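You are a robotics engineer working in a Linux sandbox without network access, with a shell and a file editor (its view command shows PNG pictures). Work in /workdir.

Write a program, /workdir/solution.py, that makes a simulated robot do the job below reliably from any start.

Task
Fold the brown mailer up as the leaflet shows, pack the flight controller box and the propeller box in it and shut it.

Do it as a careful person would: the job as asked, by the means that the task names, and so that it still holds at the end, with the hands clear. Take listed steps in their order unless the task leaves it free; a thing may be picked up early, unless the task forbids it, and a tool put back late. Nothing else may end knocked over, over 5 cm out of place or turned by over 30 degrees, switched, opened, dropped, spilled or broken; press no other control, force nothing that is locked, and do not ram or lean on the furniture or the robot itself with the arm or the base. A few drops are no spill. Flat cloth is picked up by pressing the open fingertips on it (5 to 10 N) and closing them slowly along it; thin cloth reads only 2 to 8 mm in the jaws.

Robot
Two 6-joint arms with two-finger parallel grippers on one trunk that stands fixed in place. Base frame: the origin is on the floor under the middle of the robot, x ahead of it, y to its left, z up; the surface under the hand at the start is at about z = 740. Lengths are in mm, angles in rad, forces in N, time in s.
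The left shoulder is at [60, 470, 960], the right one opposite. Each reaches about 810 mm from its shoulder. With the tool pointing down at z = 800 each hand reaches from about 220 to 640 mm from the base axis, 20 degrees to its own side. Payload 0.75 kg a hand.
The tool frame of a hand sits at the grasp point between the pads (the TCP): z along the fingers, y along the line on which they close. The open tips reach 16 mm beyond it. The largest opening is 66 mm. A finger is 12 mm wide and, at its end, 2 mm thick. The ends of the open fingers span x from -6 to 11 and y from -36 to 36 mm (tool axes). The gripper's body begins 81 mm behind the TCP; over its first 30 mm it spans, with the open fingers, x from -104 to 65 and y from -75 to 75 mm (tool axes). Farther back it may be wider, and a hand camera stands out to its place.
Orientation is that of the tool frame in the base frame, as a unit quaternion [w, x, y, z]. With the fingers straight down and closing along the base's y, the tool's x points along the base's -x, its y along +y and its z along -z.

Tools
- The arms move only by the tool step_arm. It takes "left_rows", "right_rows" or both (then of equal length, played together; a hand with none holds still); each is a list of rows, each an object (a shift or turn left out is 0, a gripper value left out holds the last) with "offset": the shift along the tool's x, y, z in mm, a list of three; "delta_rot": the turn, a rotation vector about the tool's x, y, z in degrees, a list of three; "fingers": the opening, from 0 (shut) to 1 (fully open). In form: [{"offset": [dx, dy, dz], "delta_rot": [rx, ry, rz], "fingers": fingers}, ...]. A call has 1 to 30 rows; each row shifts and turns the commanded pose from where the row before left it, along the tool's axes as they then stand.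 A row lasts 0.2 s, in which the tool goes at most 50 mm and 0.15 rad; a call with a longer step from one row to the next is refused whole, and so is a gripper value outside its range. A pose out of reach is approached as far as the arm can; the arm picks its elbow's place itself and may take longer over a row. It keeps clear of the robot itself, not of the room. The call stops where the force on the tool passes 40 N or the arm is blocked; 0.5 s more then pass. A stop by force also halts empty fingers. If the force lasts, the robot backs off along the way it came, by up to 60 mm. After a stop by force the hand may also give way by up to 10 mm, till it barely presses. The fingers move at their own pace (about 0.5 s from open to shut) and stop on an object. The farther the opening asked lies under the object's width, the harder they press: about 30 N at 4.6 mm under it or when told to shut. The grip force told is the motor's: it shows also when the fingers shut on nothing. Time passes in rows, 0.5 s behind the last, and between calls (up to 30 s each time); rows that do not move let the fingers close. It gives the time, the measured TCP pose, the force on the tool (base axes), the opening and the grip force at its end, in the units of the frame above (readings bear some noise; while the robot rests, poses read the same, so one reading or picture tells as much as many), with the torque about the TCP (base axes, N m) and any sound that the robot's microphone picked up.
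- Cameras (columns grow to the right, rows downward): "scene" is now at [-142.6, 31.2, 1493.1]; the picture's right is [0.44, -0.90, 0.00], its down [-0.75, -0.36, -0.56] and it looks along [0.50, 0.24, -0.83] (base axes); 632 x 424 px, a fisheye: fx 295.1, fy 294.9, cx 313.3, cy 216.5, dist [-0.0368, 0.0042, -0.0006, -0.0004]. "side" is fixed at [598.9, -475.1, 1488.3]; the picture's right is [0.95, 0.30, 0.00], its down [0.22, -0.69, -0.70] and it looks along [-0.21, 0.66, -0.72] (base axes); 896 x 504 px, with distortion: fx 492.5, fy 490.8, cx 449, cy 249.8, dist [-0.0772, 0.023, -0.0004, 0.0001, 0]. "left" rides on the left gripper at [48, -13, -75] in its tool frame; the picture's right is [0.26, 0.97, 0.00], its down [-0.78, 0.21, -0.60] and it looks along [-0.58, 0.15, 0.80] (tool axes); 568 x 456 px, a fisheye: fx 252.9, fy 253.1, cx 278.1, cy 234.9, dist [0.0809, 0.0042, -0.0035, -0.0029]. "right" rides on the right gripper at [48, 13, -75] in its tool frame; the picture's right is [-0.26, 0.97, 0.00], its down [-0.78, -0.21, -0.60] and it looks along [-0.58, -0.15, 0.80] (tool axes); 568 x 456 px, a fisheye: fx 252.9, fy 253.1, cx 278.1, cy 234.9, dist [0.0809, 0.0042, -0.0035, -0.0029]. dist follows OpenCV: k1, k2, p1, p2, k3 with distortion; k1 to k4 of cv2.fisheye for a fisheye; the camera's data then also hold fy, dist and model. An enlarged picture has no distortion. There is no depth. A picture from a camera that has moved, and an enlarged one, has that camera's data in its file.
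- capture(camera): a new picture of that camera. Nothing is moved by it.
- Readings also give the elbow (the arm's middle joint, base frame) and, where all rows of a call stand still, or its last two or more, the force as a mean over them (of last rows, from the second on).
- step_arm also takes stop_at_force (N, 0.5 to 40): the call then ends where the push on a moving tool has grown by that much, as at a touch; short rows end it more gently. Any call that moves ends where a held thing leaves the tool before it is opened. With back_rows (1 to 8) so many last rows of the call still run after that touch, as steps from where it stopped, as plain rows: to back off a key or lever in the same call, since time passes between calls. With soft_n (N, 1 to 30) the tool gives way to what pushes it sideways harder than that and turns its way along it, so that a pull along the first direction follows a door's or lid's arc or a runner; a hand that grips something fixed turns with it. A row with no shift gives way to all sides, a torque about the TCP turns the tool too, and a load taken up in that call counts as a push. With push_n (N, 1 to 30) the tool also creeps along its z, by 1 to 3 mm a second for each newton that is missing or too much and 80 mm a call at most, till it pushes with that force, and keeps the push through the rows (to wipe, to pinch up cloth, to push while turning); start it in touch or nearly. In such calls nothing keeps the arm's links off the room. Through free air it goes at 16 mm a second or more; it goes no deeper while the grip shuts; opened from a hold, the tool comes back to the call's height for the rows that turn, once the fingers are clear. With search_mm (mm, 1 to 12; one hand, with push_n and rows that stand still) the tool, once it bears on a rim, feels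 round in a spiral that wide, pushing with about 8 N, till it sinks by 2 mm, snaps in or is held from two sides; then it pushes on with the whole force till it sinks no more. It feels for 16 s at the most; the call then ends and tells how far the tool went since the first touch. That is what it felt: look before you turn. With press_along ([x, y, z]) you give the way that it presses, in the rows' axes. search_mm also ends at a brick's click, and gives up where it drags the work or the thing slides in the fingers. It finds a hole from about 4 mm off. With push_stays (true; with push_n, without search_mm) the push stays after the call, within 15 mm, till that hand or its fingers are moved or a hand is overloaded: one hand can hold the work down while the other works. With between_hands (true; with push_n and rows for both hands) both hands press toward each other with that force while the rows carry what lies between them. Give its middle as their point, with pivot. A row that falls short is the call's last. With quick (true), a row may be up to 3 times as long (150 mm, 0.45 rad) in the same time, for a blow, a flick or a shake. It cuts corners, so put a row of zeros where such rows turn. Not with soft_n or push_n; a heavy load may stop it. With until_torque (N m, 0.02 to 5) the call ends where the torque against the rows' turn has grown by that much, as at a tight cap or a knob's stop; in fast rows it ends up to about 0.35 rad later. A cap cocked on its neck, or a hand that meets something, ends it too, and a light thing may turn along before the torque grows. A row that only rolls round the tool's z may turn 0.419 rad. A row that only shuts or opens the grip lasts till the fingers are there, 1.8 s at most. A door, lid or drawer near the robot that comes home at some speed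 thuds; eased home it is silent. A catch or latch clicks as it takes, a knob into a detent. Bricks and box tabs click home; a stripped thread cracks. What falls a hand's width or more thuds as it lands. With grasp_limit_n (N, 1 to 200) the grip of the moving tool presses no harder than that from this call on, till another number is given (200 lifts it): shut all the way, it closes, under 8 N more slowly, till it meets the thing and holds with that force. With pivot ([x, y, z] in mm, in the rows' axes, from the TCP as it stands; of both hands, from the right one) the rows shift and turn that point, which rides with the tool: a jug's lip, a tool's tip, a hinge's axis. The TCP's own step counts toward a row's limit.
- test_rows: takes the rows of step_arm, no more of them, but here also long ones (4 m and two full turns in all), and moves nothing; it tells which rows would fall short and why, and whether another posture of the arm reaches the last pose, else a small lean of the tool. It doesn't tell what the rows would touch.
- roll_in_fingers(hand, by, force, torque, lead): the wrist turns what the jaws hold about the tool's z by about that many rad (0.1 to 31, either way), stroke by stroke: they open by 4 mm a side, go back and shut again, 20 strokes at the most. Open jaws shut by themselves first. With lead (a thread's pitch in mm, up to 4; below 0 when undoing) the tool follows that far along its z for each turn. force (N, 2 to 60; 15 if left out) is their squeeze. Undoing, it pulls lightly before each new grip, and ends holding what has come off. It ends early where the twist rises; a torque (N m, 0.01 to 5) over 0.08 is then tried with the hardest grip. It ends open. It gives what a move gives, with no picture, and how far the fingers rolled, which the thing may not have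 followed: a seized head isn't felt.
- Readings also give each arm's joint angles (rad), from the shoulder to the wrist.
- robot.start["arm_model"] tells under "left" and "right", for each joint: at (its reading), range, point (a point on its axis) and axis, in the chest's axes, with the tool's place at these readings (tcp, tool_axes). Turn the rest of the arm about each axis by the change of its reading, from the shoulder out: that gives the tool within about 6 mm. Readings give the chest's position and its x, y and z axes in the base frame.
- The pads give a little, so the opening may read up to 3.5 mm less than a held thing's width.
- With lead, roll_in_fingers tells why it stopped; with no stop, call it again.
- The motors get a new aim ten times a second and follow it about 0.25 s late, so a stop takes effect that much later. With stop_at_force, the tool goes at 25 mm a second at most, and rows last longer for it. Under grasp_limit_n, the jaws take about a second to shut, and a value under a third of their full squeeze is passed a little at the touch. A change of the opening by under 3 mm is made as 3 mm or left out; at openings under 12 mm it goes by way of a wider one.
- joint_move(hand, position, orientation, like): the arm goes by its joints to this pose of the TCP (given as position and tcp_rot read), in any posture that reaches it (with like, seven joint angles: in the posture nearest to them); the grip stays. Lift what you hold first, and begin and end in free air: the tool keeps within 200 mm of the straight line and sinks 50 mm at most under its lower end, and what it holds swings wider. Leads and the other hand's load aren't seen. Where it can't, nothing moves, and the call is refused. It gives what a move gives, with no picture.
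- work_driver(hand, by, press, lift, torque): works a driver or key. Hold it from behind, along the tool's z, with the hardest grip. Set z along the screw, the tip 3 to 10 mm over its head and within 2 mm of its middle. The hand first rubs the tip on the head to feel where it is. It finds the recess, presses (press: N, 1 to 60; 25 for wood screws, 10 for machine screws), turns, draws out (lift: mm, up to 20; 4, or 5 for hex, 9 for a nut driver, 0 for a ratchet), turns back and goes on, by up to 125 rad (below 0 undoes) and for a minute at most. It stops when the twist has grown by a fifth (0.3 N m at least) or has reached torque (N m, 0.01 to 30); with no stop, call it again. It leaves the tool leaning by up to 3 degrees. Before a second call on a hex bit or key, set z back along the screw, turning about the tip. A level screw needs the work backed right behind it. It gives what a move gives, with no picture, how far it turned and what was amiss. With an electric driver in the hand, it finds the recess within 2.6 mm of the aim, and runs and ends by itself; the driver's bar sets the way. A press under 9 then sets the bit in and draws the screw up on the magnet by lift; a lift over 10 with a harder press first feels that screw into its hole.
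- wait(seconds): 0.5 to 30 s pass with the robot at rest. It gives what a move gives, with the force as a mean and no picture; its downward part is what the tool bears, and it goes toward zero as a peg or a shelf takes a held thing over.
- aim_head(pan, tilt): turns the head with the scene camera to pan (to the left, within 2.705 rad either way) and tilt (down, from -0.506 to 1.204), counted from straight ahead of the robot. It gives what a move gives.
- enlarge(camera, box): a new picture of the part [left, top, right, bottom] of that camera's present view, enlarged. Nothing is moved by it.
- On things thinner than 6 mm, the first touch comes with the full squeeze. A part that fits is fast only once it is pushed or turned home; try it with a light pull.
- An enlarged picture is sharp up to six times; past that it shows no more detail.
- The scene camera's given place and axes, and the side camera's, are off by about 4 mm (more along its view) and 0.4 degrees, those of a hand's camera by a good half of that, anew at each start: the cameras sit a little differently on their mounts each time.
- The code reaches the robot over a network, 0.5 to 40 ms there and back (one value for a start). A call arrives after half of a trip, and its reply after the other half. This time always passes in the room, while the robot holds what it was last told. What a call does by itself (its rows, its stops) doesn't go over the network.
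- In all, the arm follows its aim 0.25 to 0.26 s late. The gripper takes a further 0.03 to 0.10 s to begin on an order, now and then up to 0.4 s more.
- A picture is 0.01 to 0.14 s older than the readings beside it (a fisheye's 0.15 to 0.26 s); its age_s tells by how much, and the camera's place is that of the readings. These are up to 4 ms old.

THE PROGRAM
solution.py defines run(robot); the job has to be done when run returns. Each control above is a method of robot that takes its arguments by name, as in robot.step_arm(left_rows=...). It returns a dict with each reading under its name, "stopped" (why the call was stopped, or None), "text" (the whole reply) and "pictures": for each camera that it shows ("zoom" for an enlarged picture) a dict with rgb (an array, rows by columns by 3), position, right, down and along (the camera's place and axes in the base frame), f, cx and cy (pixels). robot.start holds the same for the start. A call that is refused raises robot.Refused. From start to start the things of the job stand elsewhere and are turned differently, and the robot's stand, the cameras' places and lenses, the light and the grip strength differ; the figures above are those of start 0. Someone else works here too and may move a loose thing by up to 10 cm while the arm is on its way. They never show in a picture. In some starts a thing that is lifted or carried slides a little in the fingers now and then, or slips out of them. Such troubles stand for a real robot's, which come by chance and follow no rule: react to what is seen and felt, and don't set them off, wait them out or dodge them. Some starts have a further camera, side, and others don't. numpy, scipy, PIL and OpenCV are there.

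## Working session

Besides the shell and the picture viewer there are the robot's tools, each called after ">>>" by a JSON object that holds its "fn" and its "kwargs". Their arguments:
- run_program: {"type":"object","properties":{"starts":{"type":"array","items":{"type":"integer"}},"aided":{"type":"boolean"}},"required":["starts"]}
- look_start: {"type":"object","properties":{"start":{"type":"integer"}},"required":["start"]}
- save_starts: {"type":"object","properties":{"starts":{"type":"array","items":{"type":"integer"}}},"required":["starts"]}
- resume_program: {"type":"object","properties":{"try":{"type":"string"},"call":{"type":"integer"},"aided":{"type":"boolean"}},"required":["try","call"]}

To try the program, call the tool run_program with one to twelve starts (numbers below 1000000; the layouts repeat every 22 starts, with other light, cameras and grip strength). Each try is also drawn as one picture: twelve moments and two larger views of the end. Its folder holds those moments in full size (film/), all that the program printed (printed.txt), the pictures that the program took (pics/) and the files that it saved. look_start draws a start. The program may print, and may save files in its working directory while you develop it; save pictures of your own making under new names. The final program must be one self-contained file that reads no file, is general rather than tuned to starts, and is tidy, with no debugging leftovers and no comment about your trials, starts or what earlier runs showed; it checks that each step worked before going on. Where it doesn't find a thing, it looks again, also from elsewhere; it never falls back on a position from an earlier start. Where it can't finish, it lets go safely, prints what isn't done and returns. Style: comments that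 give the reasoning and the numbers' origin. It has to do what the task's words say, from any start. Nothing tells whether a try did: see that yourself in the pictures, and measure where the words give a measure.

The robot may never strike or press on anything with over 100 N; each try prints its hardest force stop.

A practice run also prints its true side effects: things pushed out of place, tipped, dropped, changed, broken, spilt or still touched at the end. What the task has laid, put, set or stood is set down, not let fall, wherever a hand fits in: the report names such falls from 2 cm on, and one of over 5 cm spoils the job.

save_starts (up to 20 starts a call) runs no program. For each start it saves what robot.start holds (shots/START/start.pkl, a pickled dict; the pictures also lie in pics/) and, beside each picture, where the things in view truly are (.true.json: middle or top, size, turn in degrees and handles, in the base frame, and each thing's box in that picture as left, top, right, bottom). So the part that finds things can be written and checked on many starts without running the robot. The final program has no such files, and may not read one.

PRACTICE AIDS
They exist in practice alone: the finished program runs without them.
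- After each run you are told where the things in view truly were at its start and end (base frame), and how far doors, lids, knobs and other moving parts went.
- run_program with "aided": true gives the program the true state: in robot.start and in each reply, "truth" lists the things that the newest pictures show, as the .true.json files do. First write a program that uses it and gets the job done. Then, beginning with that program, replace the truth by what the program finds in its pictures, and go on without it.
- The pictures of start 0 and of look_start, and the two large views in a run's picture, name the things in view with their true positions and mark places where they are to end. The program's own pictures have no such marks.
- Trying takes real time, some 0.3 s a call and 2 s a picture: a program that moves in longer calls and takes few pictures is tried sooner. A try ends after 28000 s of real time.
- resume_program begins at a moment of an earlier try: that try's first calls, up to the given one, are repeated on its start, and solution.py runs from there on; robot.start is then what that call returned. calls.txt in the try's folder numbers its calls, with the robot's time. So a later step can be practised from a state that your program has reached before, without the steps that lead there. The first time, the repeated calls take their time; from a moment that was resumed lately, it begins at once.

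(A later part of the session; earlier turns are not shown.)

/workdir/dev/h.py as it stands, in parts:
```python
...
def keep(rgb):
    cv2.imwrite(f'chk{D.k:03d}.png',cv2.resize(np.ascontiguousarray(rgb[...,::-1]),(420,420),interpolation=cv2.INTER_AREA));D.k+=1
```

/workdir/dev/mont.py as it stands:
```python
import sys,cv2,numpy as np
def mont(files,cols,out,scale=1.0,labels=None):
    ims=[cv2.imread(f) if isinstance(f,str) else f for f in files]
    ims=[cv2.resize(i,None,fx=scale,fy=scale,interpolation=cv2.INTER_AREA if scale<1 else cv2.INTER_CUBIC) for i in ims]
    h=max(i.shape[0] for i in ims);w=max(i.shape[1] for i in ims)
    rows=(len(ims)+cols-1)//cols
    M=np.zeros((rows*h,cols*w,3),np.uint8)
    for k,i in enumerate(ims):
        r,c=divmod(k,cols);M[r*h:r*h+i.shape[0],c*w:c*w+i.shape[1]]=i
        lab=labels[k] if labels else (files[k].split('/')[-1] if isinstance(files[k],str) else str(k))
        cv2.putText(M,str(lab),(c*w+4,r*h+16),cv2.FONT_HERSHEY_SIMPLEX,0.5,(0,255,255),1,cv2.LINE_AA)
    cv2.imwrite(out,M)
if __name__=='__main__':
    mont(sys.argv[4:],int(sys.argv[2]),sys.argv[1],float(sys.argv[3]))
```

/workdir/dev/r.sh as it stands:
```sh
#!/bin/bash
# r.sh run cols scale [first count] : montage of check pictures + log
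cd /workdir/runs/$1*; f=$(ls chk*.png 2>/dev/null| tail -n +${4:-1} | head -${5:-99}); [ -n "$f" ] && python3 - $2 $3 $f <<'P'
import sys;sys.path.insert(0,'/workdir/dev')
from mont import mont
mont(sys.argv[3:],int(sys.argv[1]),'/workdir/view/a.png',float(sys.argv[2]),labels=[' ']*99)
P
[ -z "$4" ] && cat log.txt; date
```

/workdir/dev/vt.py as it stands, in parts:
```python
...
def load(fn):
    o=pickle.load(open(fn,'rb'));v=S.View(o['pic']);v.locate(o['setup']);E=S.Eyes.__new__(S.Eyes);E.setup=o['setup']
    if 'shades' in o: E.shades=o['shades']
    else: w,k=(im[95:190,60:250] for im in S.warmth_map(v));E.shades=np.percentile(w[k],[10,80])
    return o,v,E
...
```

```bash
cd /workdir; for s in 7 20 5 19; do echo == $s;  sed -n '/folding the right ears/,/stage roll_right/p' runs/048_start$s/log.txt | grep '^\[232\|^\[265\|^\[down\|SOUND\|^look' | cut -c1-200; done
```

```text
== 7
look 0.7 [372.4  93.5] -93.62 front=88 back=83 lid=-19 LFE=99 LBE=93 LW=22 RFE=95 RBE=91 
look 0.66 [374.3  95.1] -93.93 front=87 back=82 lid=-18 LFE=95 LBE=90 LI=16 LW=21 RFE=94 RBE=90 
[232] M[376.0, 88.0, 741.0] y-94.0 t0 front=89 back=83 LFE=94 LBE=92 LT=83 LI=65 LW=20 RFE=96 RBE=94  | l [80 6 25] e[ 5 5 -1] F[ 2 -2 3] g43 | r [ 44 -12  2] e[1 1 0] F[-2 0 19] g0
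[265] M[376.0, 89.0, 741.0] y-94.0 t0 front=89 back=83 LT=69 LI=111 LW=20 RFE=96 RBE=94  | l [92 5 31] e[3 4 1] F[-5 3 -5] g15 | r [ 44 -13  2] e[ 1 -0 -0] F[-6 4 13] g0
  SOUND call 241 ['heard: click, click']
[down] M[373.0, 91.0, 741.0] y-93.0 t0 front=88 back=83 LW=20 RFE=95 RBE=94  | l [91 2 20] e[1 2 4] F[-1 2 14] g10 | r [ 43 -15  2] e[ 0 -2 0] F[-1 0 12] g0
look 0.74 [370.2  96.2] -93.08 front=87 back=89 lid=-19 LFE=91 LBE=90 LO=90 LT=80 LI=100 LW=20 RFE=94 RBE=91 
look 0.69 [371.9 100.4] -92.0 front=86 back=90 lid=-20 LFE=91 LBE=90 LO=89 LT=80 LI=100 LW=20 RFE=94 RBE=91 RI=17 
[232] M[373.0, 94.0, 741.0] y-92.0 t0 front=89 back=88 LT=79 RT=98 RI=45  | l [ 40 -14  3] e[ 2 1 -0] F[-2 1 21] g0 | r [77 6 26] e[ 2 5 -0] F[ 5 -2 3] g42
[265] M[373.0, 94.0, 741.0] y-92.0 t0 front=89 back=88 LT=79 RT=78 RI=101  | l [ 40 -14  4] e[ 2 0 -0] F[ 1 -0 12] g0 | r [91 9 36] e[2 9 6] F[-7 3 -2] g14
  SOUND call 274 ['heard: click, click']
[down] M[371.0, 93.0, 741.0] y-93.0 t0 front=89 back=89 LT=79  | l [ 39 -15  3] e[ 1 -1 -0] F[-0 -0 14] g0 | r [91 6 23] e[1 6 7] F[-2 4 12] g10
look 0.77 [369.2 100.2] -92.65 front=88 back=91 lid=-19 LFE=91 LBE=90 LO=89 LT=78 LI=100 LW=20 RFE=93 RBE=91 RO=90 RT=76 RI=99 
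== 20
look 0.68 [377.6  83.9] -95.3 front=88 back=85 lid=-18 LFE=98 LBE=94 LW=20 RFE=91 RBE=95 
look 0.7 [376.9  82.9] -95.58 front=86 back=84 lid=-17 LFE=95 LBE=94 LI=16 LW=21 RFE=88 RBE=95 
[232] M[377.0, 81.0, 741.0] y-96.0 t0 front=89 back=84 LFE=94 LBE=92 LT=88 LI=60 LW=21 RFE=95 RBE=94  | l [79 3 25] e[ 4 2 -2] F[ 3 -3 3] g42 | r [ 43 -13  3] e[ 2 -0 0] F[-2 1 14] g0
[265] M[376.0, 82.0, 741.0] y-96.0 t0 front=89 back=83 LT=71 LI=103 LW=21 RFE=95 RBE=94  | l [90 0 26] e[ 1 -0 -4] F[-10  4 -5] g16 | r [ 43 -14  3] e[ 1 -1 0] F[-4 1 14] g0
[down] M[375.0, 83.0, 741.0] y-96.0 t0 front=89 back=83 LT=79 LI=101 LW=21 RFE=95 RBE=94  | l [92 -3 13] e[ 2 -3 -3] F[-3 1 11] g10 | r [ 42 -15  3] e[ 1 -2 -0] F[-3 1 14] g0
  SOUND call 260 ['heard: click, click']
[down] M[375.0, 82.0, 741.0] y-96.0 t0 front=89 back=87 LW=21 RFE=95 RBE=94  | l [91 -3 12] e[ 1 -3 -4] F[-3 5 12] g10 | r [ 43 -15  3] e[ 1 -2 -0] F[-2 1 14] g0
look 0.77 [374.5  82.4] -95.65 front=88 back=89 lid=-17 LFE=90 LBE=90 LO=89 LT=78 LI=100 LW=20 RFE=90 RBE=92 
look 0.71 [375.5  83.2] -95.36 front=87 back=89 lid=-17 LFE=91 LBE=90 LO=89 LT=78 LI=100 LW=20 RFE=90 RBE=92 RI=16 
[232] M[375.0, 82.0, 741.0] y-96.0 t0 front=89 back=88 RFE=94 RBE=93 RT=99 RI=48  | l [ 41 -12  3] e[ 0 0 -0] F[-1 0 19] g0 | r [78 6 25] e[ 3 5 -1] F[ 5 -1 3] g42
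[265] M[373.0, 81.0, 742.0] y-97.0 t0 front=89 back=88 RT=70 RI=106  | l [ 40 -14  4] e[-1 -1 0] F[-2 1 12] g0 | r [88 2 28] e[-1 1 -2] F[-12  2 -7] g13
  SOUND call 293 ['heard: click, click']
[down] M[372.0, 81.0, 741.0] y-97.0 t0 front=89 back=89  | l [ 39 -15  3] e[-1 -2 0] F[-2 -1 14] g0 | r [90 1 19] e[-0 1 3] F[-3 3 11] g10
look 0.72 [372.1  84.1] -96.72 front=88 back=90 lid=-17 LFE=91 LBE=90 LO=90 LT=76 LI=100 LW=21 RFE=95 RBE=92 RO=89 RT=79 RI=101 
== 5
look 0.74 [378.6  85.1] -94.51 front=88 back=86 lid=-19 LFE=94 LBE=95 LW=22 RFE=95 RBE=92 
look 0.73 [378.3  84.5] -95.01 front=87 back=85 lid=-18 LFE=95 LBE=93 LI=14 LW=23 RFE=96 RBE=89 
[232] M[379.0, 84.0, 741.0] y-95.0 t0 front=90 back=84 LFE=93 LT=91 LI=57 LW=22 RFE=95 RBE=95  | l [78 3 21] e[ 3 3 -6] F[ 2 -2 4] g44 | r [ 40 -13  3] e[ 1 1 -0] F[-1 -0 18] g0
[265] M[378.0, 85.0, 741.0] y-95.0 t0 front=90 back=84 LT=70 LI=105 LW=22 RFE=95 RBE=95  | l [89 2 31] e[-0 2 1] F[-6 2 -4] g14 | r [ 40 -14  3] e[1 0 0] F[-4 1 10] g0
  SOUND call 344 ['heard: click, click']
[down] M[376.0, 85.0, 741.0] y-94.0 t0 front=89 back=87 LW=22 RFE=95 RBE=95  | l [90 -1 17] e[ 0 -1 1] F[-1 2 11] g10 | r [ 41 -15  3] e[ 1 -2 -0] F[-3 0 12] g0
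look 0.79 [375.8  84. ] -94.01 front=87 back=90 lid=-19 LFE=90 LBE=90 LO=89 LT=78 LI=100 LW=22 RFE=96 RBE=92 
look 0.75 [375.7  86.4] -93.93 front=87 back=90 lid=-19 LFE=91 LBE=90 LO=89 LT=78 LI=100 LW=22 RFE=95 RBE=92 RI=13 
[232] M[375.0, 87.0, 741.0] y-94.0 t0 front=89 back=88 RFE=94 RBE=94 RT=99 RI=44  | l [ 41 -13  4] e[ 2 -1 -0] F[-1 2 20] g0 | r [78 6 26] e[ 3 5 -0] F[ 5 -2 3] g42
[265] M[374.0, 87.0, 742.0] y-94.0 t1 front=89 back=88 RT=70 RI=104  | l [ 41 -14  5] e[ 1 -1 1] F[-1 -1 13] g0 | r [89 4 31] e[0 4 1] F[-12  2 -7] g13
  SOUND call 377 ['heard: click, click']
[down] M[373.0, 86.0, 741.0] y-94.0 t0 front=89 back=89  | l [ 41 -15  4] e[ 1 -2 -0] F[-0 1 14] g0 | r [91 1 15] e[ 1 1 -1] F[-2 2 9] g10
look 0.75 [372.6  86.6] -94.37 front=88 back=91 lid=-18 LFE=91 LBE=90 LO=89 LT=76 LI=100 LW=22 RFE=95 RBE=92 RO=89 RT=79 RI=102 
== 19
look 0.73 [371.5  80. ] -92.19 front=88 back=93 lid=-31 LFE=94 LBE=96 LW=23 RFE=94 RBE=89 
look 0.65 [370.8  79.3] -92.27 front=87 back=92 lid=-29 LFE=98 LBE=95 LI=15 LW=23 RFE=93 RBE=86 
[232] M[362.0, 76.0, 741.0] y-93.0 t0 front=90 back=90 LFE=94 LBE=94 LT=99 LI=46 LW=24 RFE=95 RBE=92  | l [79 5 26] e[ 3 4 -0] F[ 2 -2 3] g42 | r [ 43 -11  2] e[0 0 0] F[-2 0 18] g0
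[265] M[361.0, 77.0, 741.0] y-92.0 t0 front=90 back=90 LT=73 LW=24 RFE=95 RBE=92  | l [89 4 29] e[-0 3 -1] F[-9 3 -6] g16 | r [ 42 -11  2] e[-0 -0 0] F[-2 -0 17] g0
  SOUND call 325 ['heard: click, click']
[down] M[360.0, 78.0, 741.0] y-92.0 t0 front=88 back=88 LW=24 RFE=95 RBE=92  | l [92 -1 13] e[ 2 -1 -3] F[-2 2 10] g10 | r [ 41 -12  2] e[-1 -1 -0] F[-2 -0 18] g0
look 0.68 [367.8  80. ] -91.5 front=87 back=89 lid=-31 LFE=90 LBE=90 LO=89 LT=78 LI=100 LW=24 RFE=93 RBE=90 
look 0.62 [367.6  83.8] -91.91 front=86 back=89 lid=-30 LFE=91 LBE=90 LO=89 LT=78 LI=100 LW=22 RFE=94 RBE=90 RI=12 
[232] M[359.0, 81.0, 741.0] y-92.0 t0 front=88 back=88 RFE=93 RBE=92 RT=99 RI=45  | l [ 41 -11  3] e[ 1 -0 0] F[-2 0 19] g0 | r [78 5 25] e[ 3 4 -1] F[ 4 -2 3] g42
[265] M[358.0, 80.0, 742.0] y-93.0 t0 front=88 back=88 RT=74  | l [ 40 -12  3] e[ 0 -1 0] F[-4 1 18] g0 | r [88 3 27] e[-1 3 -3] F[-12  4 -6] g16
  SOUND call 355 ['heard: click, click']
[down] M[357.0, 80.0, 741.0] y-93.0 t0 front=88 back=88  | l [ 40 -12  3] e[ 0 -1 0] F[-3 1 18] g0 | r [92 -0 10] e[ 2 -0 -6] F[-5 3 9] g10
look 0.67 [364.5  85.2] -92.76 front=88 back=90 lid=-31 LFE=91 LBE=90 LO=89 LT=76 LI=100 LW=22 RFE=92 RBE=92 RO=124 RT=81 RI=100 
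```

```bash
cd /workdir; for s in 7 0 13 16 19 20 5; do echo == $s;  sed -n '/stage make_room/,/stage front/p' runs/048_start$s/log.txt | grep '^\[110\|^\[158\|^\[flat\|^edge\|^--\|SNAG\|SHORT\|^align' | cut -c1-170; sed -n '/stage back/,/stage front/p' runs/048_start$s/log.txt | grep '^look' | tail -1; done
```

```text
== 7
-- raising the back wall 0
align [-1.9 -5.7  0. ] -1.32
edge 0.34 [-1.3 -1.   0.2]
edge 0.12 [-1.8 -0.3  0.2]
[110] M[377.0, 88.0, 741.0] y-91.0 t0 back=110 LW=21  | l [85 15 51] e[-1 0 -2] F[-1 3 1] g66 | r [ 21 -25  2] e[-0 -1 0] F[ 2 1 23] g0
[158] M[377.0, 88.0, 741.0] y-91.0 t0 back=146 lid=-38 LBE=-27 LW=21  | l [92 -2 34] e[-1 9 9] F[-1 5 23] g66 | r [ 20 -25  1] e[-0 -1 -0] F[ 1 -0 21] g0
-- raising the front wall 0
align [ -4.  -10.5   0. ] 1.06
edge 0.51 [-1.9 -2.3  0.3]
[flat] M[377.0, 88.0, 741.0] y-91.0 t0 front=4 back=82 lid=-18 RBE=-11  | l [112 -90 37] e[-2 1 3] F[ 0 -2 4] g65 | r [41 -0 2] e[ 0 -0 0] F[-1 1 21] g56
[110] M[378.0, 88.0, 742.0] y-92.0 t1 front=110 back=80 lid=-18 LFE=12 LBE=-8 LO=-3 LT=2 LW=21 RBE=-11  | l [ 64 -17 69] e[0 1 2] F[ 3 -8 8] g54 | r [40 33 2] e[ 1 -0 1] 
[158] M[382.0, 88.0, 741.0] y-94.0 t0 front=150 back=79 lid=-18 LFE=-39 LBE=-8 RFE=-40 RBE=-11  | l [55 -9 28] e[ -9 -14 -2] F[-0 -7 16] g29 | r [42 34 2] e[ 2 1 -0] F[-3
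look 0.64 [377.7  93.7] -93.87 front=88 back=80 lid=-20 LFE=-16 LW=22 RFE=-20 
== 0
-- raising the back wall 0
align [4.1 3.  0. ] -0.16
edge -0.83 [-0.9  1.2  0.3]
[110] M[367.0, 84.0, 741.0] y-91.0 t0 back=108 LW=13  | l [84 16 52] e[-3 2 -1] F[ 0 2 -0] g66 | r [ 23 -25  4] e[ 0 -1 -0] F[-4 1 21] g0
[158] M[366.0, 84.0, 741.0] y-91.0 t0 back=143 lid=-31 LBE=-18  | l [91 -1 35] e[-1 10 9] F[ 0 5 23] g66 | r [ 23 -25  4] e[ 1 -1 -0] F[-3 2 20] g0
-- raising the front wall 0
align [3.2 2.3 0. ] 1.14
edge -0.66 [10.2 -2.7 -0.3]
edge -0.42 [ 0.1  0.8 -0.1]
[flat] M[366.0, 81.0, 741.0] y-91.0 t0 front=3 back=80 lid=-13 RBE=-6  | l [114 -92 34] e[ 0 -1 0] F[ 1 -1 5] g65 | r [38 -3 4] e[ 2 -0 0] F[-1 1 21] g56
[110] M[367.0, 81.0, 743.0] y-91.0 t1 front=108 back=78 lid=-13 LFE=15 LBE=-6 LO=-3 LT=2 RBE=-6  | l [ 63 -19 66] e[-1 -1 0] F[ 2 -7 5] g54 | r [40 34 4] e[-0 0 0] F[-5 4
[158] M[373.0, 80.0, 741.0] y-95.0 t0 front=150 back=78 lid=-13 LFE=-37 LBE=-6 RFE=-42 RBE=-6  | l [65 -5 27] e[ 1 -9 -3] F[ 10 -13 25] g30 | r [42 36 3] e[ 2 2 -0] F[-1 
look 0.68 [374.4  78.3] -94.79 front=88 back=79 lid=-14 LFE=-12 RFE=-22 
== 13
-- raising the back wall 0
align [3.3 0.8 0. ] 0.74
edge -0.17 [1.4 2.5 0.4]
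[110] M[367.0, 82.0, 741.0] y-91.0 t0 back=108 LW=18  | l [84 14 53] e[-2 0 -0] F[ 1 2 -0] g66 | r [ 21 -25  1] e[ 0 -1 -0] F[-1 0 19] g0
[158] M[367.0, 82.0, 741.0] y-91.0 t0 back=148 lid=-41 LBE=-34 LW=18  | l [91 -5 34] e[-2 7 8] F[-1 2 25] g66 | r [ 21 -25  1] e[ 0 -1 -0] F[-1 1 20] g0
-- raising the front wall 0
align [ 3.1 -0.9  0. ] 1.27
edge 0.92 [-1.8 -2.1  0.2]
[flat] M[368.0, 80.0, 741.0] y-91.0 t0 back=83 lid=-20 RBE=-15  | l [113 -93 34] e[-1 -2 -0] F[ 4 -1 6] g65 | r [42 4 1] e[ 1 0 -0] F[-2 1 20] g56
[110] M[371.0, 78.0, 742.0] y-94.0 t0 front=103 back=80 lid=-20 LFE=13 LBE=-14 LW=17 RBE=-15  | l [ 64 -17 69] e[-0 2 3] F[ 4 -7 6] g54 | r [42 34 2] e[1 0 0] F[-9 6 18] 
[158] M[374.0, 77.0, 741.0] y-96.0 t0 front=150 back=80 lid=-20 LFE=-36 LBE=-14 RFE=-40 RBE=-15  | l [65 -3 28] e[ 0 -7 -2] F[ 10 -11 24] g29 | r [44 35 1] e[ 3 1 -0] F[-
look 0.67 [373.7  79.5] -96.1 front=88 back=81 lid=-21 LFE=-14 LW=18 RFE=-22 
== 16
-- raising the back wall 0
align [-4.4 -4.6  0. ] -2.46
edge -0.45 [-1.5  1.4  0.5]
edge -0.54 [-0.8 -0.3 -0.1]
[110] M[377.0, 93.0, 741.0] y-91.0 t0 back=108 LW=16  | l [84 14 52] e[-3 -0 -1] F[-1 2 0] g66 | r [ 25 -24  2] e[ 1 -1 -0] F[-4 3 18] g0
[158] M[377.0, 93.0, 741.0] y-91.0 t0 back=146 lid=-38 LBE=-26 LW=16  | l [90 -5 35] e[-2 7 10] F[-2 6 20] g66 | r [ 25 -24  2] e[ 1 -1 -0] F[-4 2 18] g0
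-- raising the front wall 0
align [-5.3 -6.3  0. ] 0.86
edge -0.03 [ 1.2 -1.8  0. ]
[flat] M[376.0, 92.0, 741.0] y-90.0 t0 front=4 back=81 lid=-18 RBE=-11  | l [114 -91 35] e[-1 0 1] F[-1 -2 5] g65 | r [43 -2 2] e[ 1 -1 -0] F[-4 2 18] g56
[110] M[377.0, 90.0, 743.0] y-91.0 t1 front=112 back=79 lid=-18 LFE=13 LBE=-11 LO=-4 LT=3 LW=16 RBE=-11  | l [ 64 -17 70] e[-1 1 4] F[ 3 -8 8] g54 | r [39 31 3] e[0 0 0] 
[158] M[383.0, 91.0, 741.0] y-95.0 t0 front=150 back=78 lid=-18 LFE=-36 LBE=-11 RFE=-42 RBE=-11  | l [66 -1 31] e[ 1 -5 1] F[ 10 -12 26] g29 | r [41 34 2] e[ 2 3 -0] F[-1
look 0.6 [382.4  87.8] -95.0 front=89 back=79 lid=-20 LFE=-13 LW=17 RFE=-23 
== 19
-- raising the back wall 0
align [1.3 4.4 0. ] 2.37
edge -0.39 [-0.7  1.   0. ]
edge -0.41 [-2.8 -1.5  0.1]
[110] M[353.0, 74.0, 741.0] y-97.0 t0 back=123 lid=-7 LW=24  | l [85 6 53] e[-1 -8 -0] F[ 7 -1 6] g66 | r [ 25 -23  2] e[ 4 -1 -0] F[ 1 1 23] g0
[158] M[352.0, 74.0, 741.0] y-97.0 t0 back=160 lid=-60 LBE=-72 LW=18 RBE=-76  | l [ 92 -10 28] e[0 1 3] F[ 3 10 24] g66 | r [ 25 -23  2] e[ 4 -1 -0] F[ 1 0 21] g0
-- raising the front wall 0
align [11.3  6.   0. ] 6.06
edge -0.27 [-1.4 -1.9  0.2]
[flat] M[352.0, 74.0, 741.0] y-96.0 t0 front=3 back=91 lid=-31 RBE=-43  | l [113 -90 35] e[-1 1 1] F[ 0 -2 6] g65 | r [41 2 2] e[ 1 0 -0] F[-2 3 20] g56
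[110] M[355.0, 74.0, 742.0] y-99.0 t0 front=106 back=88 lid=-31 LFE=12 LBE=-22 LO=-2 LW=24 RBE=-43  | l [ 66 -16 69] e[2 2 2] F[ 2 -7 7] g54 | r [41 35 3] e[0 1 0] F[-6 4
[158] M[358.0, 73.0, 741.0] y-101.0 t0 front=150 back=87 lid=-31 LFE=-37 LBE=-22 RFE=-42 RBE=-43  | l [64 -5 27] e[ -1 -10 -3] F[ 9 -14 24] g30 | r [43 36 2] e[ 2 3 -0] F
look 0.61 [364.8  75.7] -100.26 front=88 back=88 lid=-32 LFE=-15 LW=24 RFE=-22 
== 20
-- raising the back wall 0
align [-4.6 -0.3  0. ] 2.15
edge 0.6 [-33.5  -9.8   2.9]
edge 0.47 [-0.8 -2.9  0. ]
edge 0.55 [-1.2 -2.2 -0. ]
[110] M[378.0, 85.0, 741.0] y-94.0 t0 back=110 LW=21  | l [83 14 51] e[-3 -0 -1] F[ 1 -1 1] g66 | r [ 22 -26  3] e[ 1 -1 -0] F[-2 1 21] g0
[158] M[378.0, 85.0, 741.0] y-94.0 t0 back=146 lid=-36 LBE=-26 LW=21  | l [89 -3 34] e[-3 8 9] F[-1 5 22] g66 | r [ 22 -26  3] e[ 1 -2 -0] F[-1 -0 20] g0
-- raising the front wall 0
align [-6.3 -2.1  0. ] 3.27
edge 0.56 [-1.2 -1.8  0.6]
[flat] M[378.0, 83.0, 741.0] y-93.0 t0 front=3 back=81 lid=-16 RBE=-10  | l [113 -90 35] e[-1 1 1] F[ 1 -2 5] g66 | r [40 -0 3] e[ 1 -0 -0] F[-0 1 21] g56
[110] M[379.0, 83.0, 743.0] y-94.0 t1 front=111 back=80 lid=-16 LFE=12 LBE=-9 LO=-3 LT=2 LW=21 RBE=-10  | l [ 64 -17 69] e[-0 2 2] F[ 4 -7 6] g54 | r [38 33 3] e[-0 0 1] 
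[158] M[381.0, 83.0, 741.0] y-96.0 t0 front=150 back=79 lid=-16 LFE=-41 LBE=-9 RFE=-42 RBE=-10  | l [ 53 -11 28] e[-12 -15 -2] F[-1 -7 15] g30 | r [39 33 3] e[1 1 0] F[-2
look 0.62 [380.4  84.3] -95.53 front=87 back=81 lid=-18 LFE=-18 LW=22 RFE=-21 
== 5
-- raising the back wall 0
align [-2.8 -1.9  0. ] -0.91
edge 0.51 [-1.2  1.8  0.4]
edge 0.45 [-1.7 -3.2  0.3]
edge 0.62 [-1.4 -1.4  0.1]
edge 0.86 [-4.  -2.7 -0.3]
[110] M[381.0, 93.0, 741.0] y-94.0 t0 back=111 LW=22  | l [85 14 51] e[-2 -0 -2] F[ 1 -0 3] g66 | r [ 22 -25  3] e[ 1 -1 -0] F[-4 2 21] g0
[158] M[381.0, 93.0, 741.0] y-94.0 t0 back=147 lid=-38 LBE=-28 LW=22  | l [92 -2 34] e[-1 10 8] F[ 0 3 23] g66 | r [ 22 -25  3] e[ 1 -1 -0] F[-4 2 20] g0
-- raising the front wall 0
align [-9.9 -9.4  0. ] 4.09
edge 0.34 [ 1.9 -1.4 -0. ]
[flat] M[382.0, 95.0, 741.0] y-94.0 t0 back=82 lid=-17 RBE=-12  | l [114 -91 33] e[-1 0 -1] F[ 1 -1 6] g65 | r [40 -1 3] e[ 0 0 -0] F[ 1 -1 21] g56
SNAG the right hand cannot reach [414.  55. 744.]
-- raising the front wall 1
align [-12.6 -11.3   0. ] 5.02
align [ -8.5 -11.8   0. ] 2.28
align [-1.2 -3.8  0. ] 0.76
edge 0.29 [-2.4 -1.   0.3]
[flat] M[374.0, 88.0, 741.0] y-92.0 t0 front=3 back=78 lid=-17 RBE=-12  | l [115 -90 35] e[1 1 1] F[ 0 -2 4] g65 | r [41 -1 3] e[ 2 -0 -0] F[-2 3 17] g56
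[110] M[374.0, 86.0, 742.0] y-92.0 t1 front=106 back=77 lid=-17 LFE=14 LBE=-8 LO=-2 LT=2 LW=22 RBE=-12  | l [ 62 -20 68] e[-2 -2 1] F[ 4 -8 7] g54 | r [40 32 4] e[0 1 0] 
[158] M[378.0, 86.0, 741.0] y-95.0 t0 front=150 back=77 lid=-17 LFE=-36 LBE=-9 RFE=-42 RBE=-12  | l [62 -9 28] e[ -3 -13 -2] F[ 9 -13 24] g30 | r [42 35 3] e[ 3 3 -0] F[-
look 0.66 [377.   85.1] -94.5 front=88 back=78 lid=-19 LFE=-12 LW=23 RFE=-22 
```

```bash
cd /workdir; sed -n '/stage pack_both/,$p' runs/048_start19/log.txt | grep -v '^  File\|^    \|^Traceback\|^$' | cut -c1-230; sed -n '/stage pack_both/,/stage fold_lid/p' runs/048_start7/log.txt | grep '^\[w' | cut -c1-200; grep -c . runs/048_start20/log.txt; grep -n '^\[' runs/048_start20/log.txt | cut -d' ' -f1 | tr '\n' ' '; ls runs/048_start20/chk* | wc -l
```

```text
== stage pack_both call 405 t787 real 1127
-- folding the flap and the right wing 0
align [ 7.6 -1.5  0. ] 2.77
hold [36.4 -8.9 20.9]
[pinched] M[356.0, 82.0, 741.0] y-93.0 t0 front=89 back=89 lid=-31 RI=97  | l [37 -9 21] e[ 0 0 -0] F[-1 2 18] g0 | r [ 56 137 193] e[ 1 2 -0] F[ 6 -6 0] g2
[135] M[357.0, 83.0, 741.0] y-93.0 t0 front=89 back=89 lid=-30 flap=133  | l [37 -8 21] e[ 1 0 -0] F[-0 1 18] g0 | r [ 55 75 149] e[0 2 1] F[ 5 -4 3] g2
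[flap] M[357.0, 83.0, 741.0] y-93.0 t0 front=89 back=90 lid=-30 RI=97  | l [37 -9 21] e[ 1 0 -0] F[-0 -1 18] g0 | r [194 57 232] e[0 0 0] F[-3 3 -2] g36
look 0.51 [365.   85.9] -92.11 front=88 back=91 lid=-31 flap=69 LFE=92 LBE=90 LO=89 LT=73 LI=100 LW=22 RFE=92 RBE=92 RO=125 RT=80 RI=100 
[w50] M[357.0, 83.0, 741.0] y-93.0 t0 front=90 back=91 LI=97 RI=97 RW=38  | l [37 -9 21] e[ 1 0 -0] F[-1 1 19] g0 | r [111 68 116] e[-0 2 1] F[-0 6 -4] g48
[w140] M[357.0, 83.0, 741.0] y-93.0 t0 front=90 back=90 lid=-37 flap=69 LI=97 RW=132  | l [37 -9 21] e[ 1 0 -0] F[-1 0 18] g0 | r [ 61 85 121] e[3 7 1] F[ 4 -5 2] g30
[w172] M[357.0, 83.0, 741.0] y-93.0 t0 front=90 back=90 lid=-30 flap=69 LI=97 RW=172  | l [37 -9 21] e[ 1 0 -0] F[-0 0 17] g0 | r [ 52 87 119] e[3 8 0] F[ 5 -3 1] g6
[wing] M[357.0, 83.0, 741.0] y-93.0 t0 front=90 back=90 lid=-32 LI=97 RI=97  | l [37 -9 21] e[ 1 0 -0] F[-0 -0 18] g0 | r [215 78 116] e[0 0 0] F[-1 4 -4] g50
look 0.62 [364.5  85.8] -92.42 front=88 back=89 lid=-30 flap=68 LFE=92 LBE=90 LO=89 LT=71 LI=101 LW=22 RFE=92 RBE=92 RO=129 RT=80 RI=100 RW=95 
-- folding the flap and the left wing 0
align [ 7.5 -1.8  0. ] 2.42
hold [31.8 -6.7 20.1]
[w50] M[357.0, 83.0, 741.0] y-93.0 t0 front=90 back=90 LI=97 LW=54 RI=97  | l [110 64 116] e[-1 -2 1] F[ 2 6 -3] g49 | r [32 -7 20] e[ 1 -1 -0] F[-2 1 16] g0
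[w140] M[357.0, 83.0, 741.0] y-93.0 t0 front=90 back=90 lid=-35 flap=69 LW=129 RI=97  | l [ 62 80 118] e[ 4 2 -1] F[ 3 -5 2] g30 | r [32 -7 20] e[ 1 -0 -0] F[-2 1 16] g0
[w172] M[357.0, 83.0, 741.0] y-93.0 t0 front=90 back=90 lid=-28 flap=69 LW=172 RI=97  | l [ 55 84 116] e[ 6 5 -2] F[ 4 -2 1] g6 | r [33 -7 20] e[ 1 -1 -0] F[-2 1 17] g0
[wing] M[357.0, 83.0, 741.0] y-93.0 t0 front=90 back=90 LI=97 RI=97 RW=97  | l [215 74 114] e[0 0 0] F[-1 -5 2] g50 | r [33 -7 20] e[ 1 -1 -0] F[-1 1 17] g0
look 0.64 [365.3  85.5] -92.49 front=88 back=88 lid=-28 flap=68 LFE=92 LBE=90 LO=89 LT=70 LI=101 LW=98 RFE=92 RBE=92 RO=135 RT=79 RI=100 RW=95 
== stage fold_lid_parts call 451 t896 real 1334
-- shutting the lid 0
align [ 6.7 -1.5  0. ] 2.49
SNAG the left hand cannot reach [415. 319. 940.]
[snag] M[357.0, 83.0, 741.0] y-93.0 t0 LW=97 RI=97 RW=97  | l [236 -1 122] e[ 1 -1 1] F[ 0 2 -2] g50 | r [234 -1 119] e[0 0 0] F[-2 3 -2] g0
look 0.67 [365.2  85.6] -92.52 front=88 back=88 lid=-26 flap=66 LFE=92 LBE=90 LO=89 LT=68 LI=100 LW=99 RFE=92 RBE=92 RO=135 RT=80 RI=100 RW=95 
-- shutting the lid 1
align [ 6.8 -1.6  0. ] 2.52
SNAG the left hand cannot reach [415. 319. 940.]
[snag] M[357.0, 83.0, 741.0] y-93.0 t0 RI=97 RW=97  | r [235 -4 118] e[0 0 0] F[ 0 -0 2] g0
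look 0.63 [365.3  85.5] -92.51 front=88 back=88 lid=-27 flap=67 LFE=92 LBE=90 LO=89 LT=67 LI=100 LW=99 RFE=92 RBE=92 RO=135 RT=80 RI=100 RW=95 
-- shutting the lid 2
align [ 6.7 -1.5  0. ] 2.51
SNAG the left hand cannot reach [416. 319. 940.]
[snag] M[357.0, 83.0, 741.0] y-93.0 t0 RI=97 RW=97  | r [235 -3 118] e[0 0 0] F[1 1 2] g0
look 0.6 [365.   85.6] -92.52 front=88 back=87 lid=-25 flap=65 LFE=92 LBE=90 LO=89 LT=66 LI=100 LW=99 RFE=92 RBE=92 RO=135 RT=80 RI=100 RW=95 
<run_path>.Trouble: shutting the lid did not work in 3 tries
[ERR] M[357.0, 83.0, 741.0] y-93.0 t0 LW=97 RW=97 
[w50] M[367.0, 79.0, 741.0] y-95.0 t0 front=90 back=91 LT=78 LI=101 RI=97 RW=48  | l [ 34 -10 21] e[ 1 -0 -0] F[-1 0 19] g0 | r [108 58 117] e[-3 3 1] F[-0 4 -3] g49
[w140] M[367.0, 79.0, 741.0] y-95.0 t0 front=90 back=89 lid=-22 flap=70 LT=78 LI=101 RW=136  | l [ 34 -10 21] e[ 1 -0 -0] F[-1 -0 19] g0 | r [ 59 73 122] e[1 7 0] F[ 6 -3 2] g30
[w172] M[367.0, 79.0, 741.0] y-95.0 t0 front=90 back=89 lid=-18 flap=70 LT=78 LI=101 RW=172  | l [ 35 -10 21] e[ 1 -1 -0] F[-0 0 18] g0 | r [ 48 76 121] e[-1 8 -1] F[ 4 -3 2] g7
[wing] M[367.0, 79.0, 741.0] y-95.0 t0 front=90 back=90 lid=-19 LT=78 LI=101 RI=97  | l [ 35 -10 21] e[ 1 -1 -0] F[-0 -0 19] g0 | r [212 69 118] e[0 0 0] F[-2 3 -3] g50
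[w50] M[367.0, 79.0, 741.0] y-95.0 t0 front=90 back=90 LT=78 LI=101 LW=51 RI=97  | l [110 55 117] e[-1 -2 1] F[ 2 5 -3] g49 | r [ 31 -10 19] e[ 0 -0 -0] F[-2 1 19] g0
[w140] M[367.0, 79.0, 741.0] y-95.0 t0 front=90 back=90 lid=-22 flap=70 LT=78 LW=128 RI=97  | l [ 62 70 123] e[3 2 1] F[ 3 -5 3] g30 | r [ 31 -10 19] e[ 1 -0 0] F[-2 1 18] g0
[w172] M[367.0, 79.0, 741.0] y-95.0 t0 front=90 back=90 lid=-17 flap=70 LT=78 LW=172 RI=97  | l [ 53 74 122] e[4 5 0] F[ 3 -2 0] g6 | r [ 31 -10 19] e[ 1 -0 0] F[-2 2 18] g0
[wing] M[367.0, 79.0, 741.0] y-95.0 t0 front=90 back=90 lid=-18 LI=101 RI=97 RW=96  | l [214 66 118] e[0 0 0] F[-1 -5 2] g50 | r [ 31 -10 19] e[ 1 -0 0] F[-1 1 18] g0
214
58:[in] 59:[96] 60:[behind] 61:[110] 62:[158] 72:[75] 73:[flat] 75:[behind] 76:[110] 77:[158] 100:[126] 101:[190] 102:[232] 103:[265] 104:[down] 106:[down] 116:[126] 117:[190] 118:[232] 120:[265] 122:[down] 166:[pinched] 167:[135] 168:[flap] 171:[w50] 172:[w140] 173:[w172] 174:[wing] 180:[w50] 181:[w140] 182:[w172] 183:[wing] 189:[w50] 190:[w140] 191:[w172] 192:[wing] 198:[w50] 199:[w140] 200:[w172] 201:[wing] 207:[over] 208:[45] 209:[70] 210:[opened] 213:[end] 51
```

```bash
cd /workdir; dev/r.sh 048_start20 4 0.9 30 12 
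```

```text
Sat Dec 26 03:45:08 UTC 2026
```

View /workdir/view/a.png

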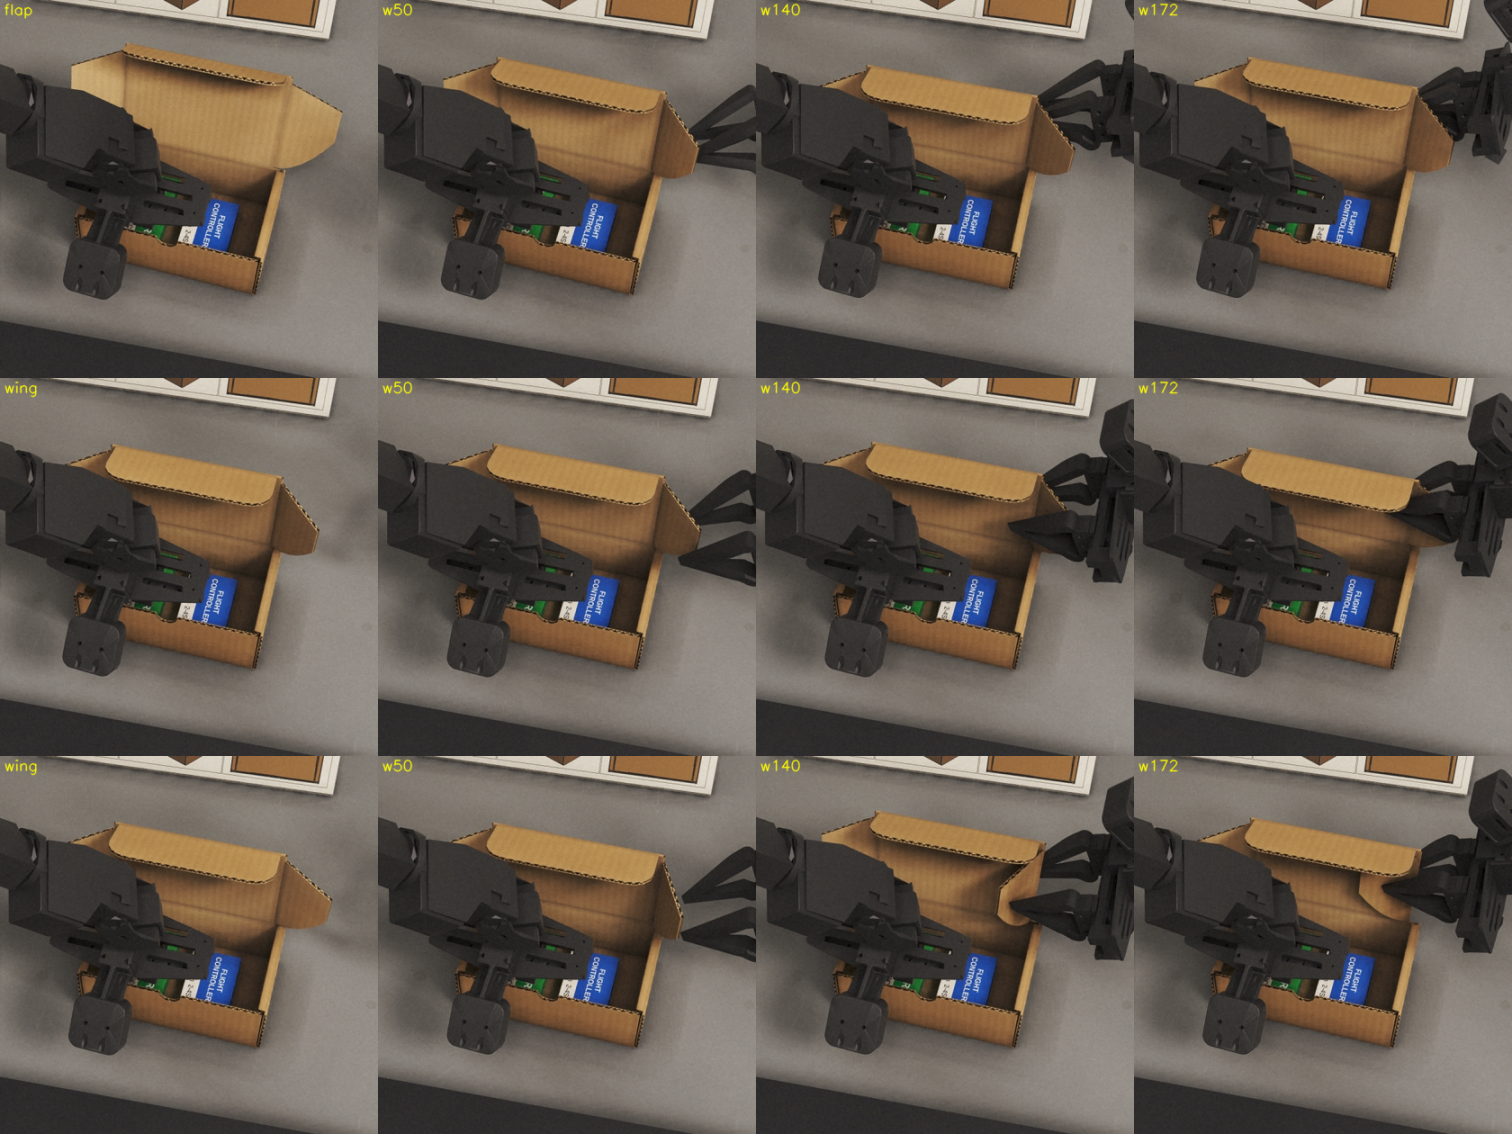

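```bash
cd /workdir; python3 - <<'E'
import sys;sys.path.insert(0,'dev')
from mont import mont
import glob,pickle
fs=[]
for s in (20,19,0):
    d=f'runs/048_start{s}';tags=[l.split(']')[0][1:] for l in open(d+'/log.txt') if l.startswith('[')]
    # chk index includes keep() pictures
    import cv2
    for f in sorted(glob.glob(d+'/obs*.pkl')):
        o=pickle.load(open(f,'rb'))
        if o['tag'] in('110','158'):
            n=f'/tmp/m{len(fs)}.png';cv2.imwrite(n,cv2.resize(o['pic']['rgb'][...,::-1],(420,420),interpolation=cv2.INTER_AREA));fs.append(n)
mont(fs,4,'view/a.png',0.9,labels=[' ']*99)
E
```

```text
(no output)
```

View /workdir/view/a.png

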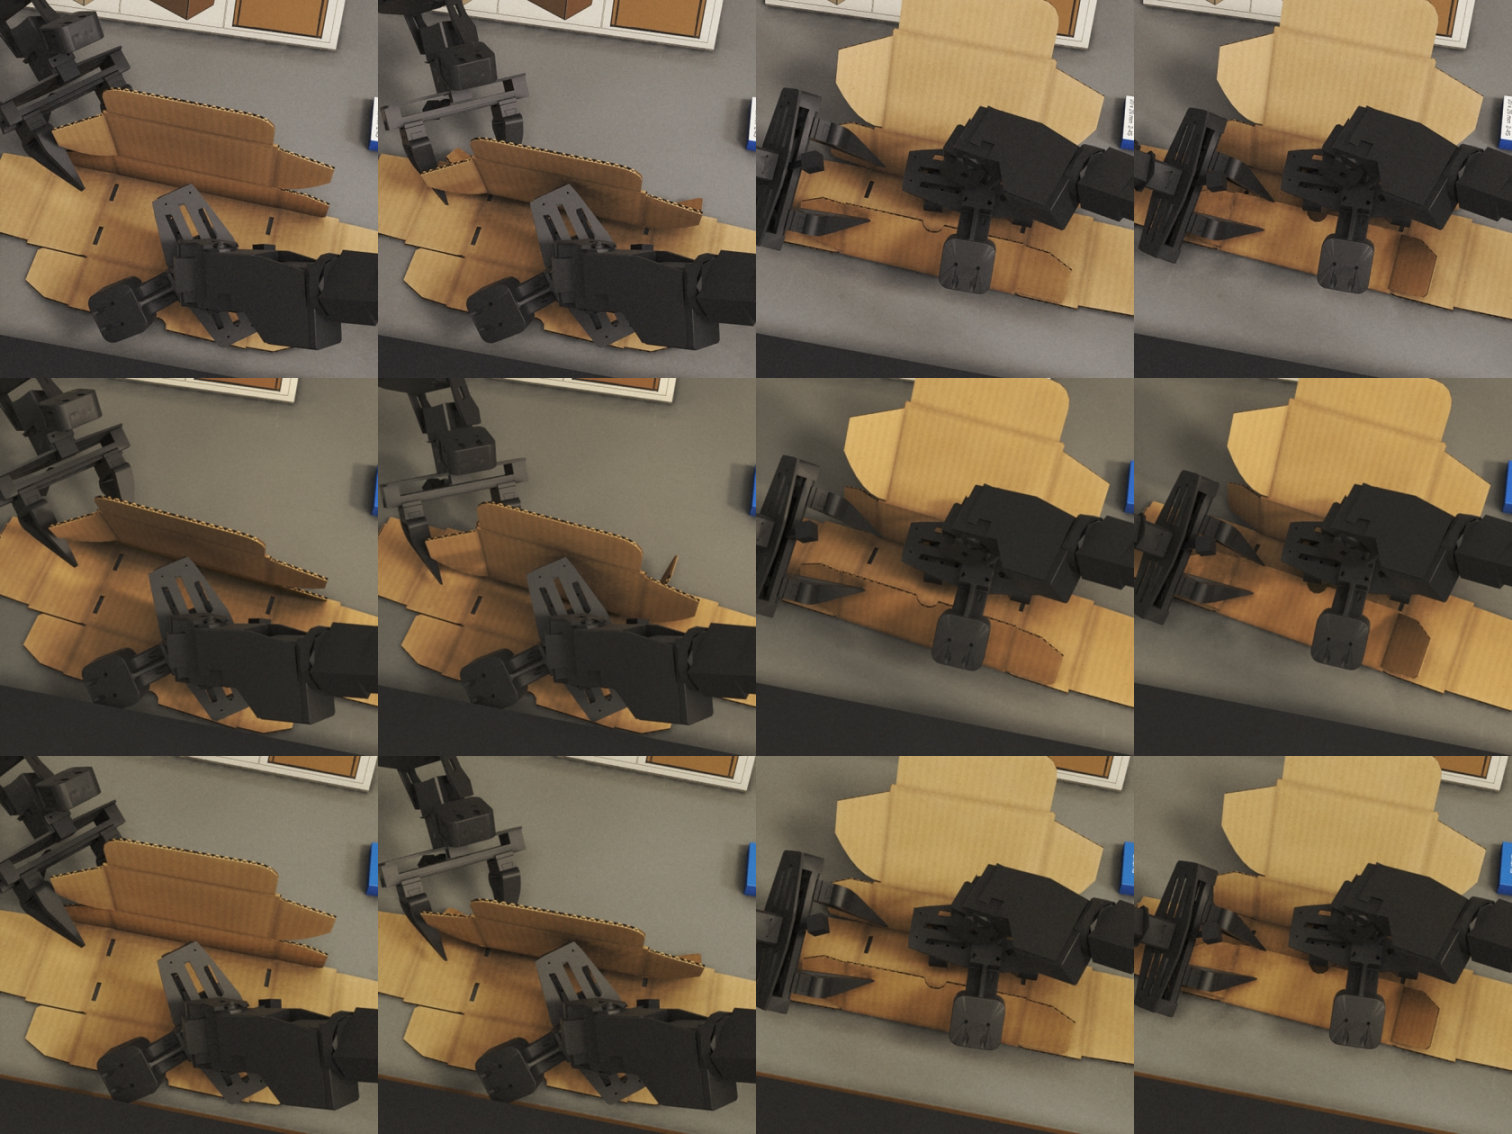

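```bash
cd /workdir; for s in 7 16; do sed -n '/propeller box False 0/,/stage make_room/p' runs/048_start$s/log.txt | cut -c1-200 | head -24; echo; done; sed -n '1,/stage make_room/p' runs/048_start5/log.txt | cut -c1-160 | grep -v '^box\|^carry\|^      true'; sed -n '1,/stage make_room/p' runs/048_start1/log.txt | cut -c1-160 | grep -v '^box\|^carry'
```

```text
-- propeller box False 0
box prop 0.85 [359. 487. 740.] 2
look 0.84 [374.1  89.8] -88.67  
      true M[376.0, 83.0] -89.0 
box prop 0.96 [355. 484. 740.] 2
pick [-0.9  0.1  6.4] 14 182.0
carry 0.7 0.1
SNAG the propeller box is not in the fingers
[snag] M[376.0, 83.0, 742.0] y-89.0 t0  
-- propeller box False 1
box prop 0.86 [300. 424. 740.] 6
look 0.81 [373.9  89.7] -88.68  
      true M[376.0, 83.0] -89.0 
box prop 0.97 [298. 421. 740.] 6
pick [-0.6 -0.6  7.6] 14 186.0
carry 38.6 17.6
carry 38.6 17.8
carry 38.6 17.6
down [-3.8  1.6  5.7] 38.6
-- propeller box False 2
box prop 0.76 [398. 508. 740.] 236
-- flight controller box False 0
box flig 0.9 [ 563. -126.  740.] -1
== stage make_room call 101 t164 real 210

-- propeller box False 0
box prop 0.84 [344. 464. 740.] 21
look 0.83 [376.3  88.6] -87.55  
      true M[375.0, 91.0] -87.0 
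box prop 0.86 [346. 464. 740.] 16
pick [-0.3 -0.5  6.2] 14 16.0
carry 0.0 7.4
SNAG the propeller box is not in the fingers
[snag] M[375.0, 91.0, 742.0] y-87.0 t0  
-- propeller box False 1
box prop 0.87 [436. 471. 740.] 21
look 0.83 [376.4  88.6] -87.54  
      true M[375.0, 91.0] -87.0 
box prop 0.94 [438. 471. 740.] 21
pick [0.2 0.7 5.8] 14 21.0
carry 38.5 18.9
carry 38.5 19.1
carry 38.5 19.1
down [-2.2 -0.3  5.1] 38.5
-- propeller box False 2
box prop 0.91 [397. 504. 740.] 53
-- flight controller box False 0
box flig 0.83 [ 566. -127.  740.] 179
== stage make_room call 125 t227 real 289

calibrate 0.81 [361.4 214.8 740. ] -66.88 [ -6.5  -7.   11.6  15.5 -13.7  14. ] [ 10.    1.7   1.1 -26.6 -12.8   0.3]
== stage survey call 32 t51 real 69
-- flight controller box False 0
look 0.81 [361.2 214.7] -66.89  
pick [-1.  -0.3  3.8] 14 45.0
down [ 1.3 -0.9 14.5] 50.7
-- flight controller box False 1
look 0.79 [361.3 214.6] -66.91  
align [  10.7 -130.6    0. ] -23.09
SNAG the right hand cannot reach [ 334. -115.  750.]
  STOP call 60 stopped in row 3 (right hand): the force on the tool passed its limit at 40 N (the readings are from after the stop); the commanded pose is now t
look 0.77 [363.8 158.3] -78.54  
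align [  8.2 -74.3   0. ] -11.46
look 0.83 [366.  104.2] -83.51  
align [  6.  -20.2   0. ] -6.49
look 0.82 [365.9  91. ] -85.41  
align [ 6.1 -7.   0. ] -4.59
look 0.77 [368.3  88.7] -86.59  
align [ 3.7 -4.7  0. ] -3.41
look 0.81 [371.6  81. ] -87.49  
align [0.4 3.  0. ] -2.51
look 0.82 [374.9  85.9] -89.08  
align [-2.9 -1.9  0. ] -0.92
-- propeller box False 0
look 0.79 [374.8  85.9] -89.09  
pick [-0.3 -0.   4.8] 14 452.0
down [0.4 0.4 5.5] 38.8
-- propeller box False 1
-- flight controller box False 0
== stage make_room call 135 t238 real 324
calibrate 0.83 [410.   88.1 740. ] -27.84 [  7.4   1.   -3.7  -0.8 -27.3  76.9] [-16.1  -4.4   6.8  17.5   0.2 -20.5]
== stage survey call 32 t50 real 64
-- flight controller box False 0
look 0.85 [410.2  88.4] -27.79  
      true M[406.0, 91.0] -28.0 
pick [ 0.3 -0.8  5.8] 14 315.0
down [-1.2 -1.4  5.6] 50.4
-- flight controller box False 1
look 0.84 [410.2  88.4] -27.78  
      true M[406.0, 91.0] -28.0 
align [-38.2  -4.4   0. ] -62.22
look 0.83 [364.7  88.9] -52.09  
      true M[360.0, 91.0] -52.0 
align [ 7.3 -4.9  0. ] -37.91
look 0.83 [359.7  86.1] -73.61  
      true M[355.0, 88.0] -73.0 
align [-2.  -2.1  0. ] -16.39
look 0.77 [348.4  83.9] -84.12  
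      true M[344.0, 86.0] -84.0 
align [-2.   0.1  0. ] -5.88
look 0.81 [352.8  78.3] -86.36  
      true M[348.0, 80.0] -86.0 
align [-6.4  5.7  0. ] -3.64
look 0.8 [352.7  77.3] -86.75  
      true M[348.0, 79.0] -87.0 
align [-6.3  6.7  0. ] -3.25
look 0.81 [352.   76.7] -88.56  
      true M[348.0, 79.0] -88.0 
align [-5.6  7.3  0. ] -1.44
look 0.81 [356.2  79.5] -88.11  
      true M[352.0, 82.0] -88.0 
align [-9.8  4.5  0. ] -1.89
look 0.82 [356.8  80.3] -87.98  
      true M[352.0, 82.0] -88.0 
align [-10.4   3.7   0. ] -2.02
look 0.82 [357.   78.7] -88.0  
      true M[353.0, 81.0] -88.0 
align [-10.6   5.3   0. ] -2.0
look 0.8 [356.2  76.6] -88.5  
      true M[352.0, 79.0] -88.0 
-- propeller box False 0
look 0.84 [356.2  76.5] -88.51  
      true M[352.0, 79.0] -88.0 
pick [-2.8  1.1  5.3] 14 48.0
down [-0.4  0.7  5.4] 38.4
-- propeller box False 1
-- flight controller box False 0
== stage make_room call 169 t286 real 367
```

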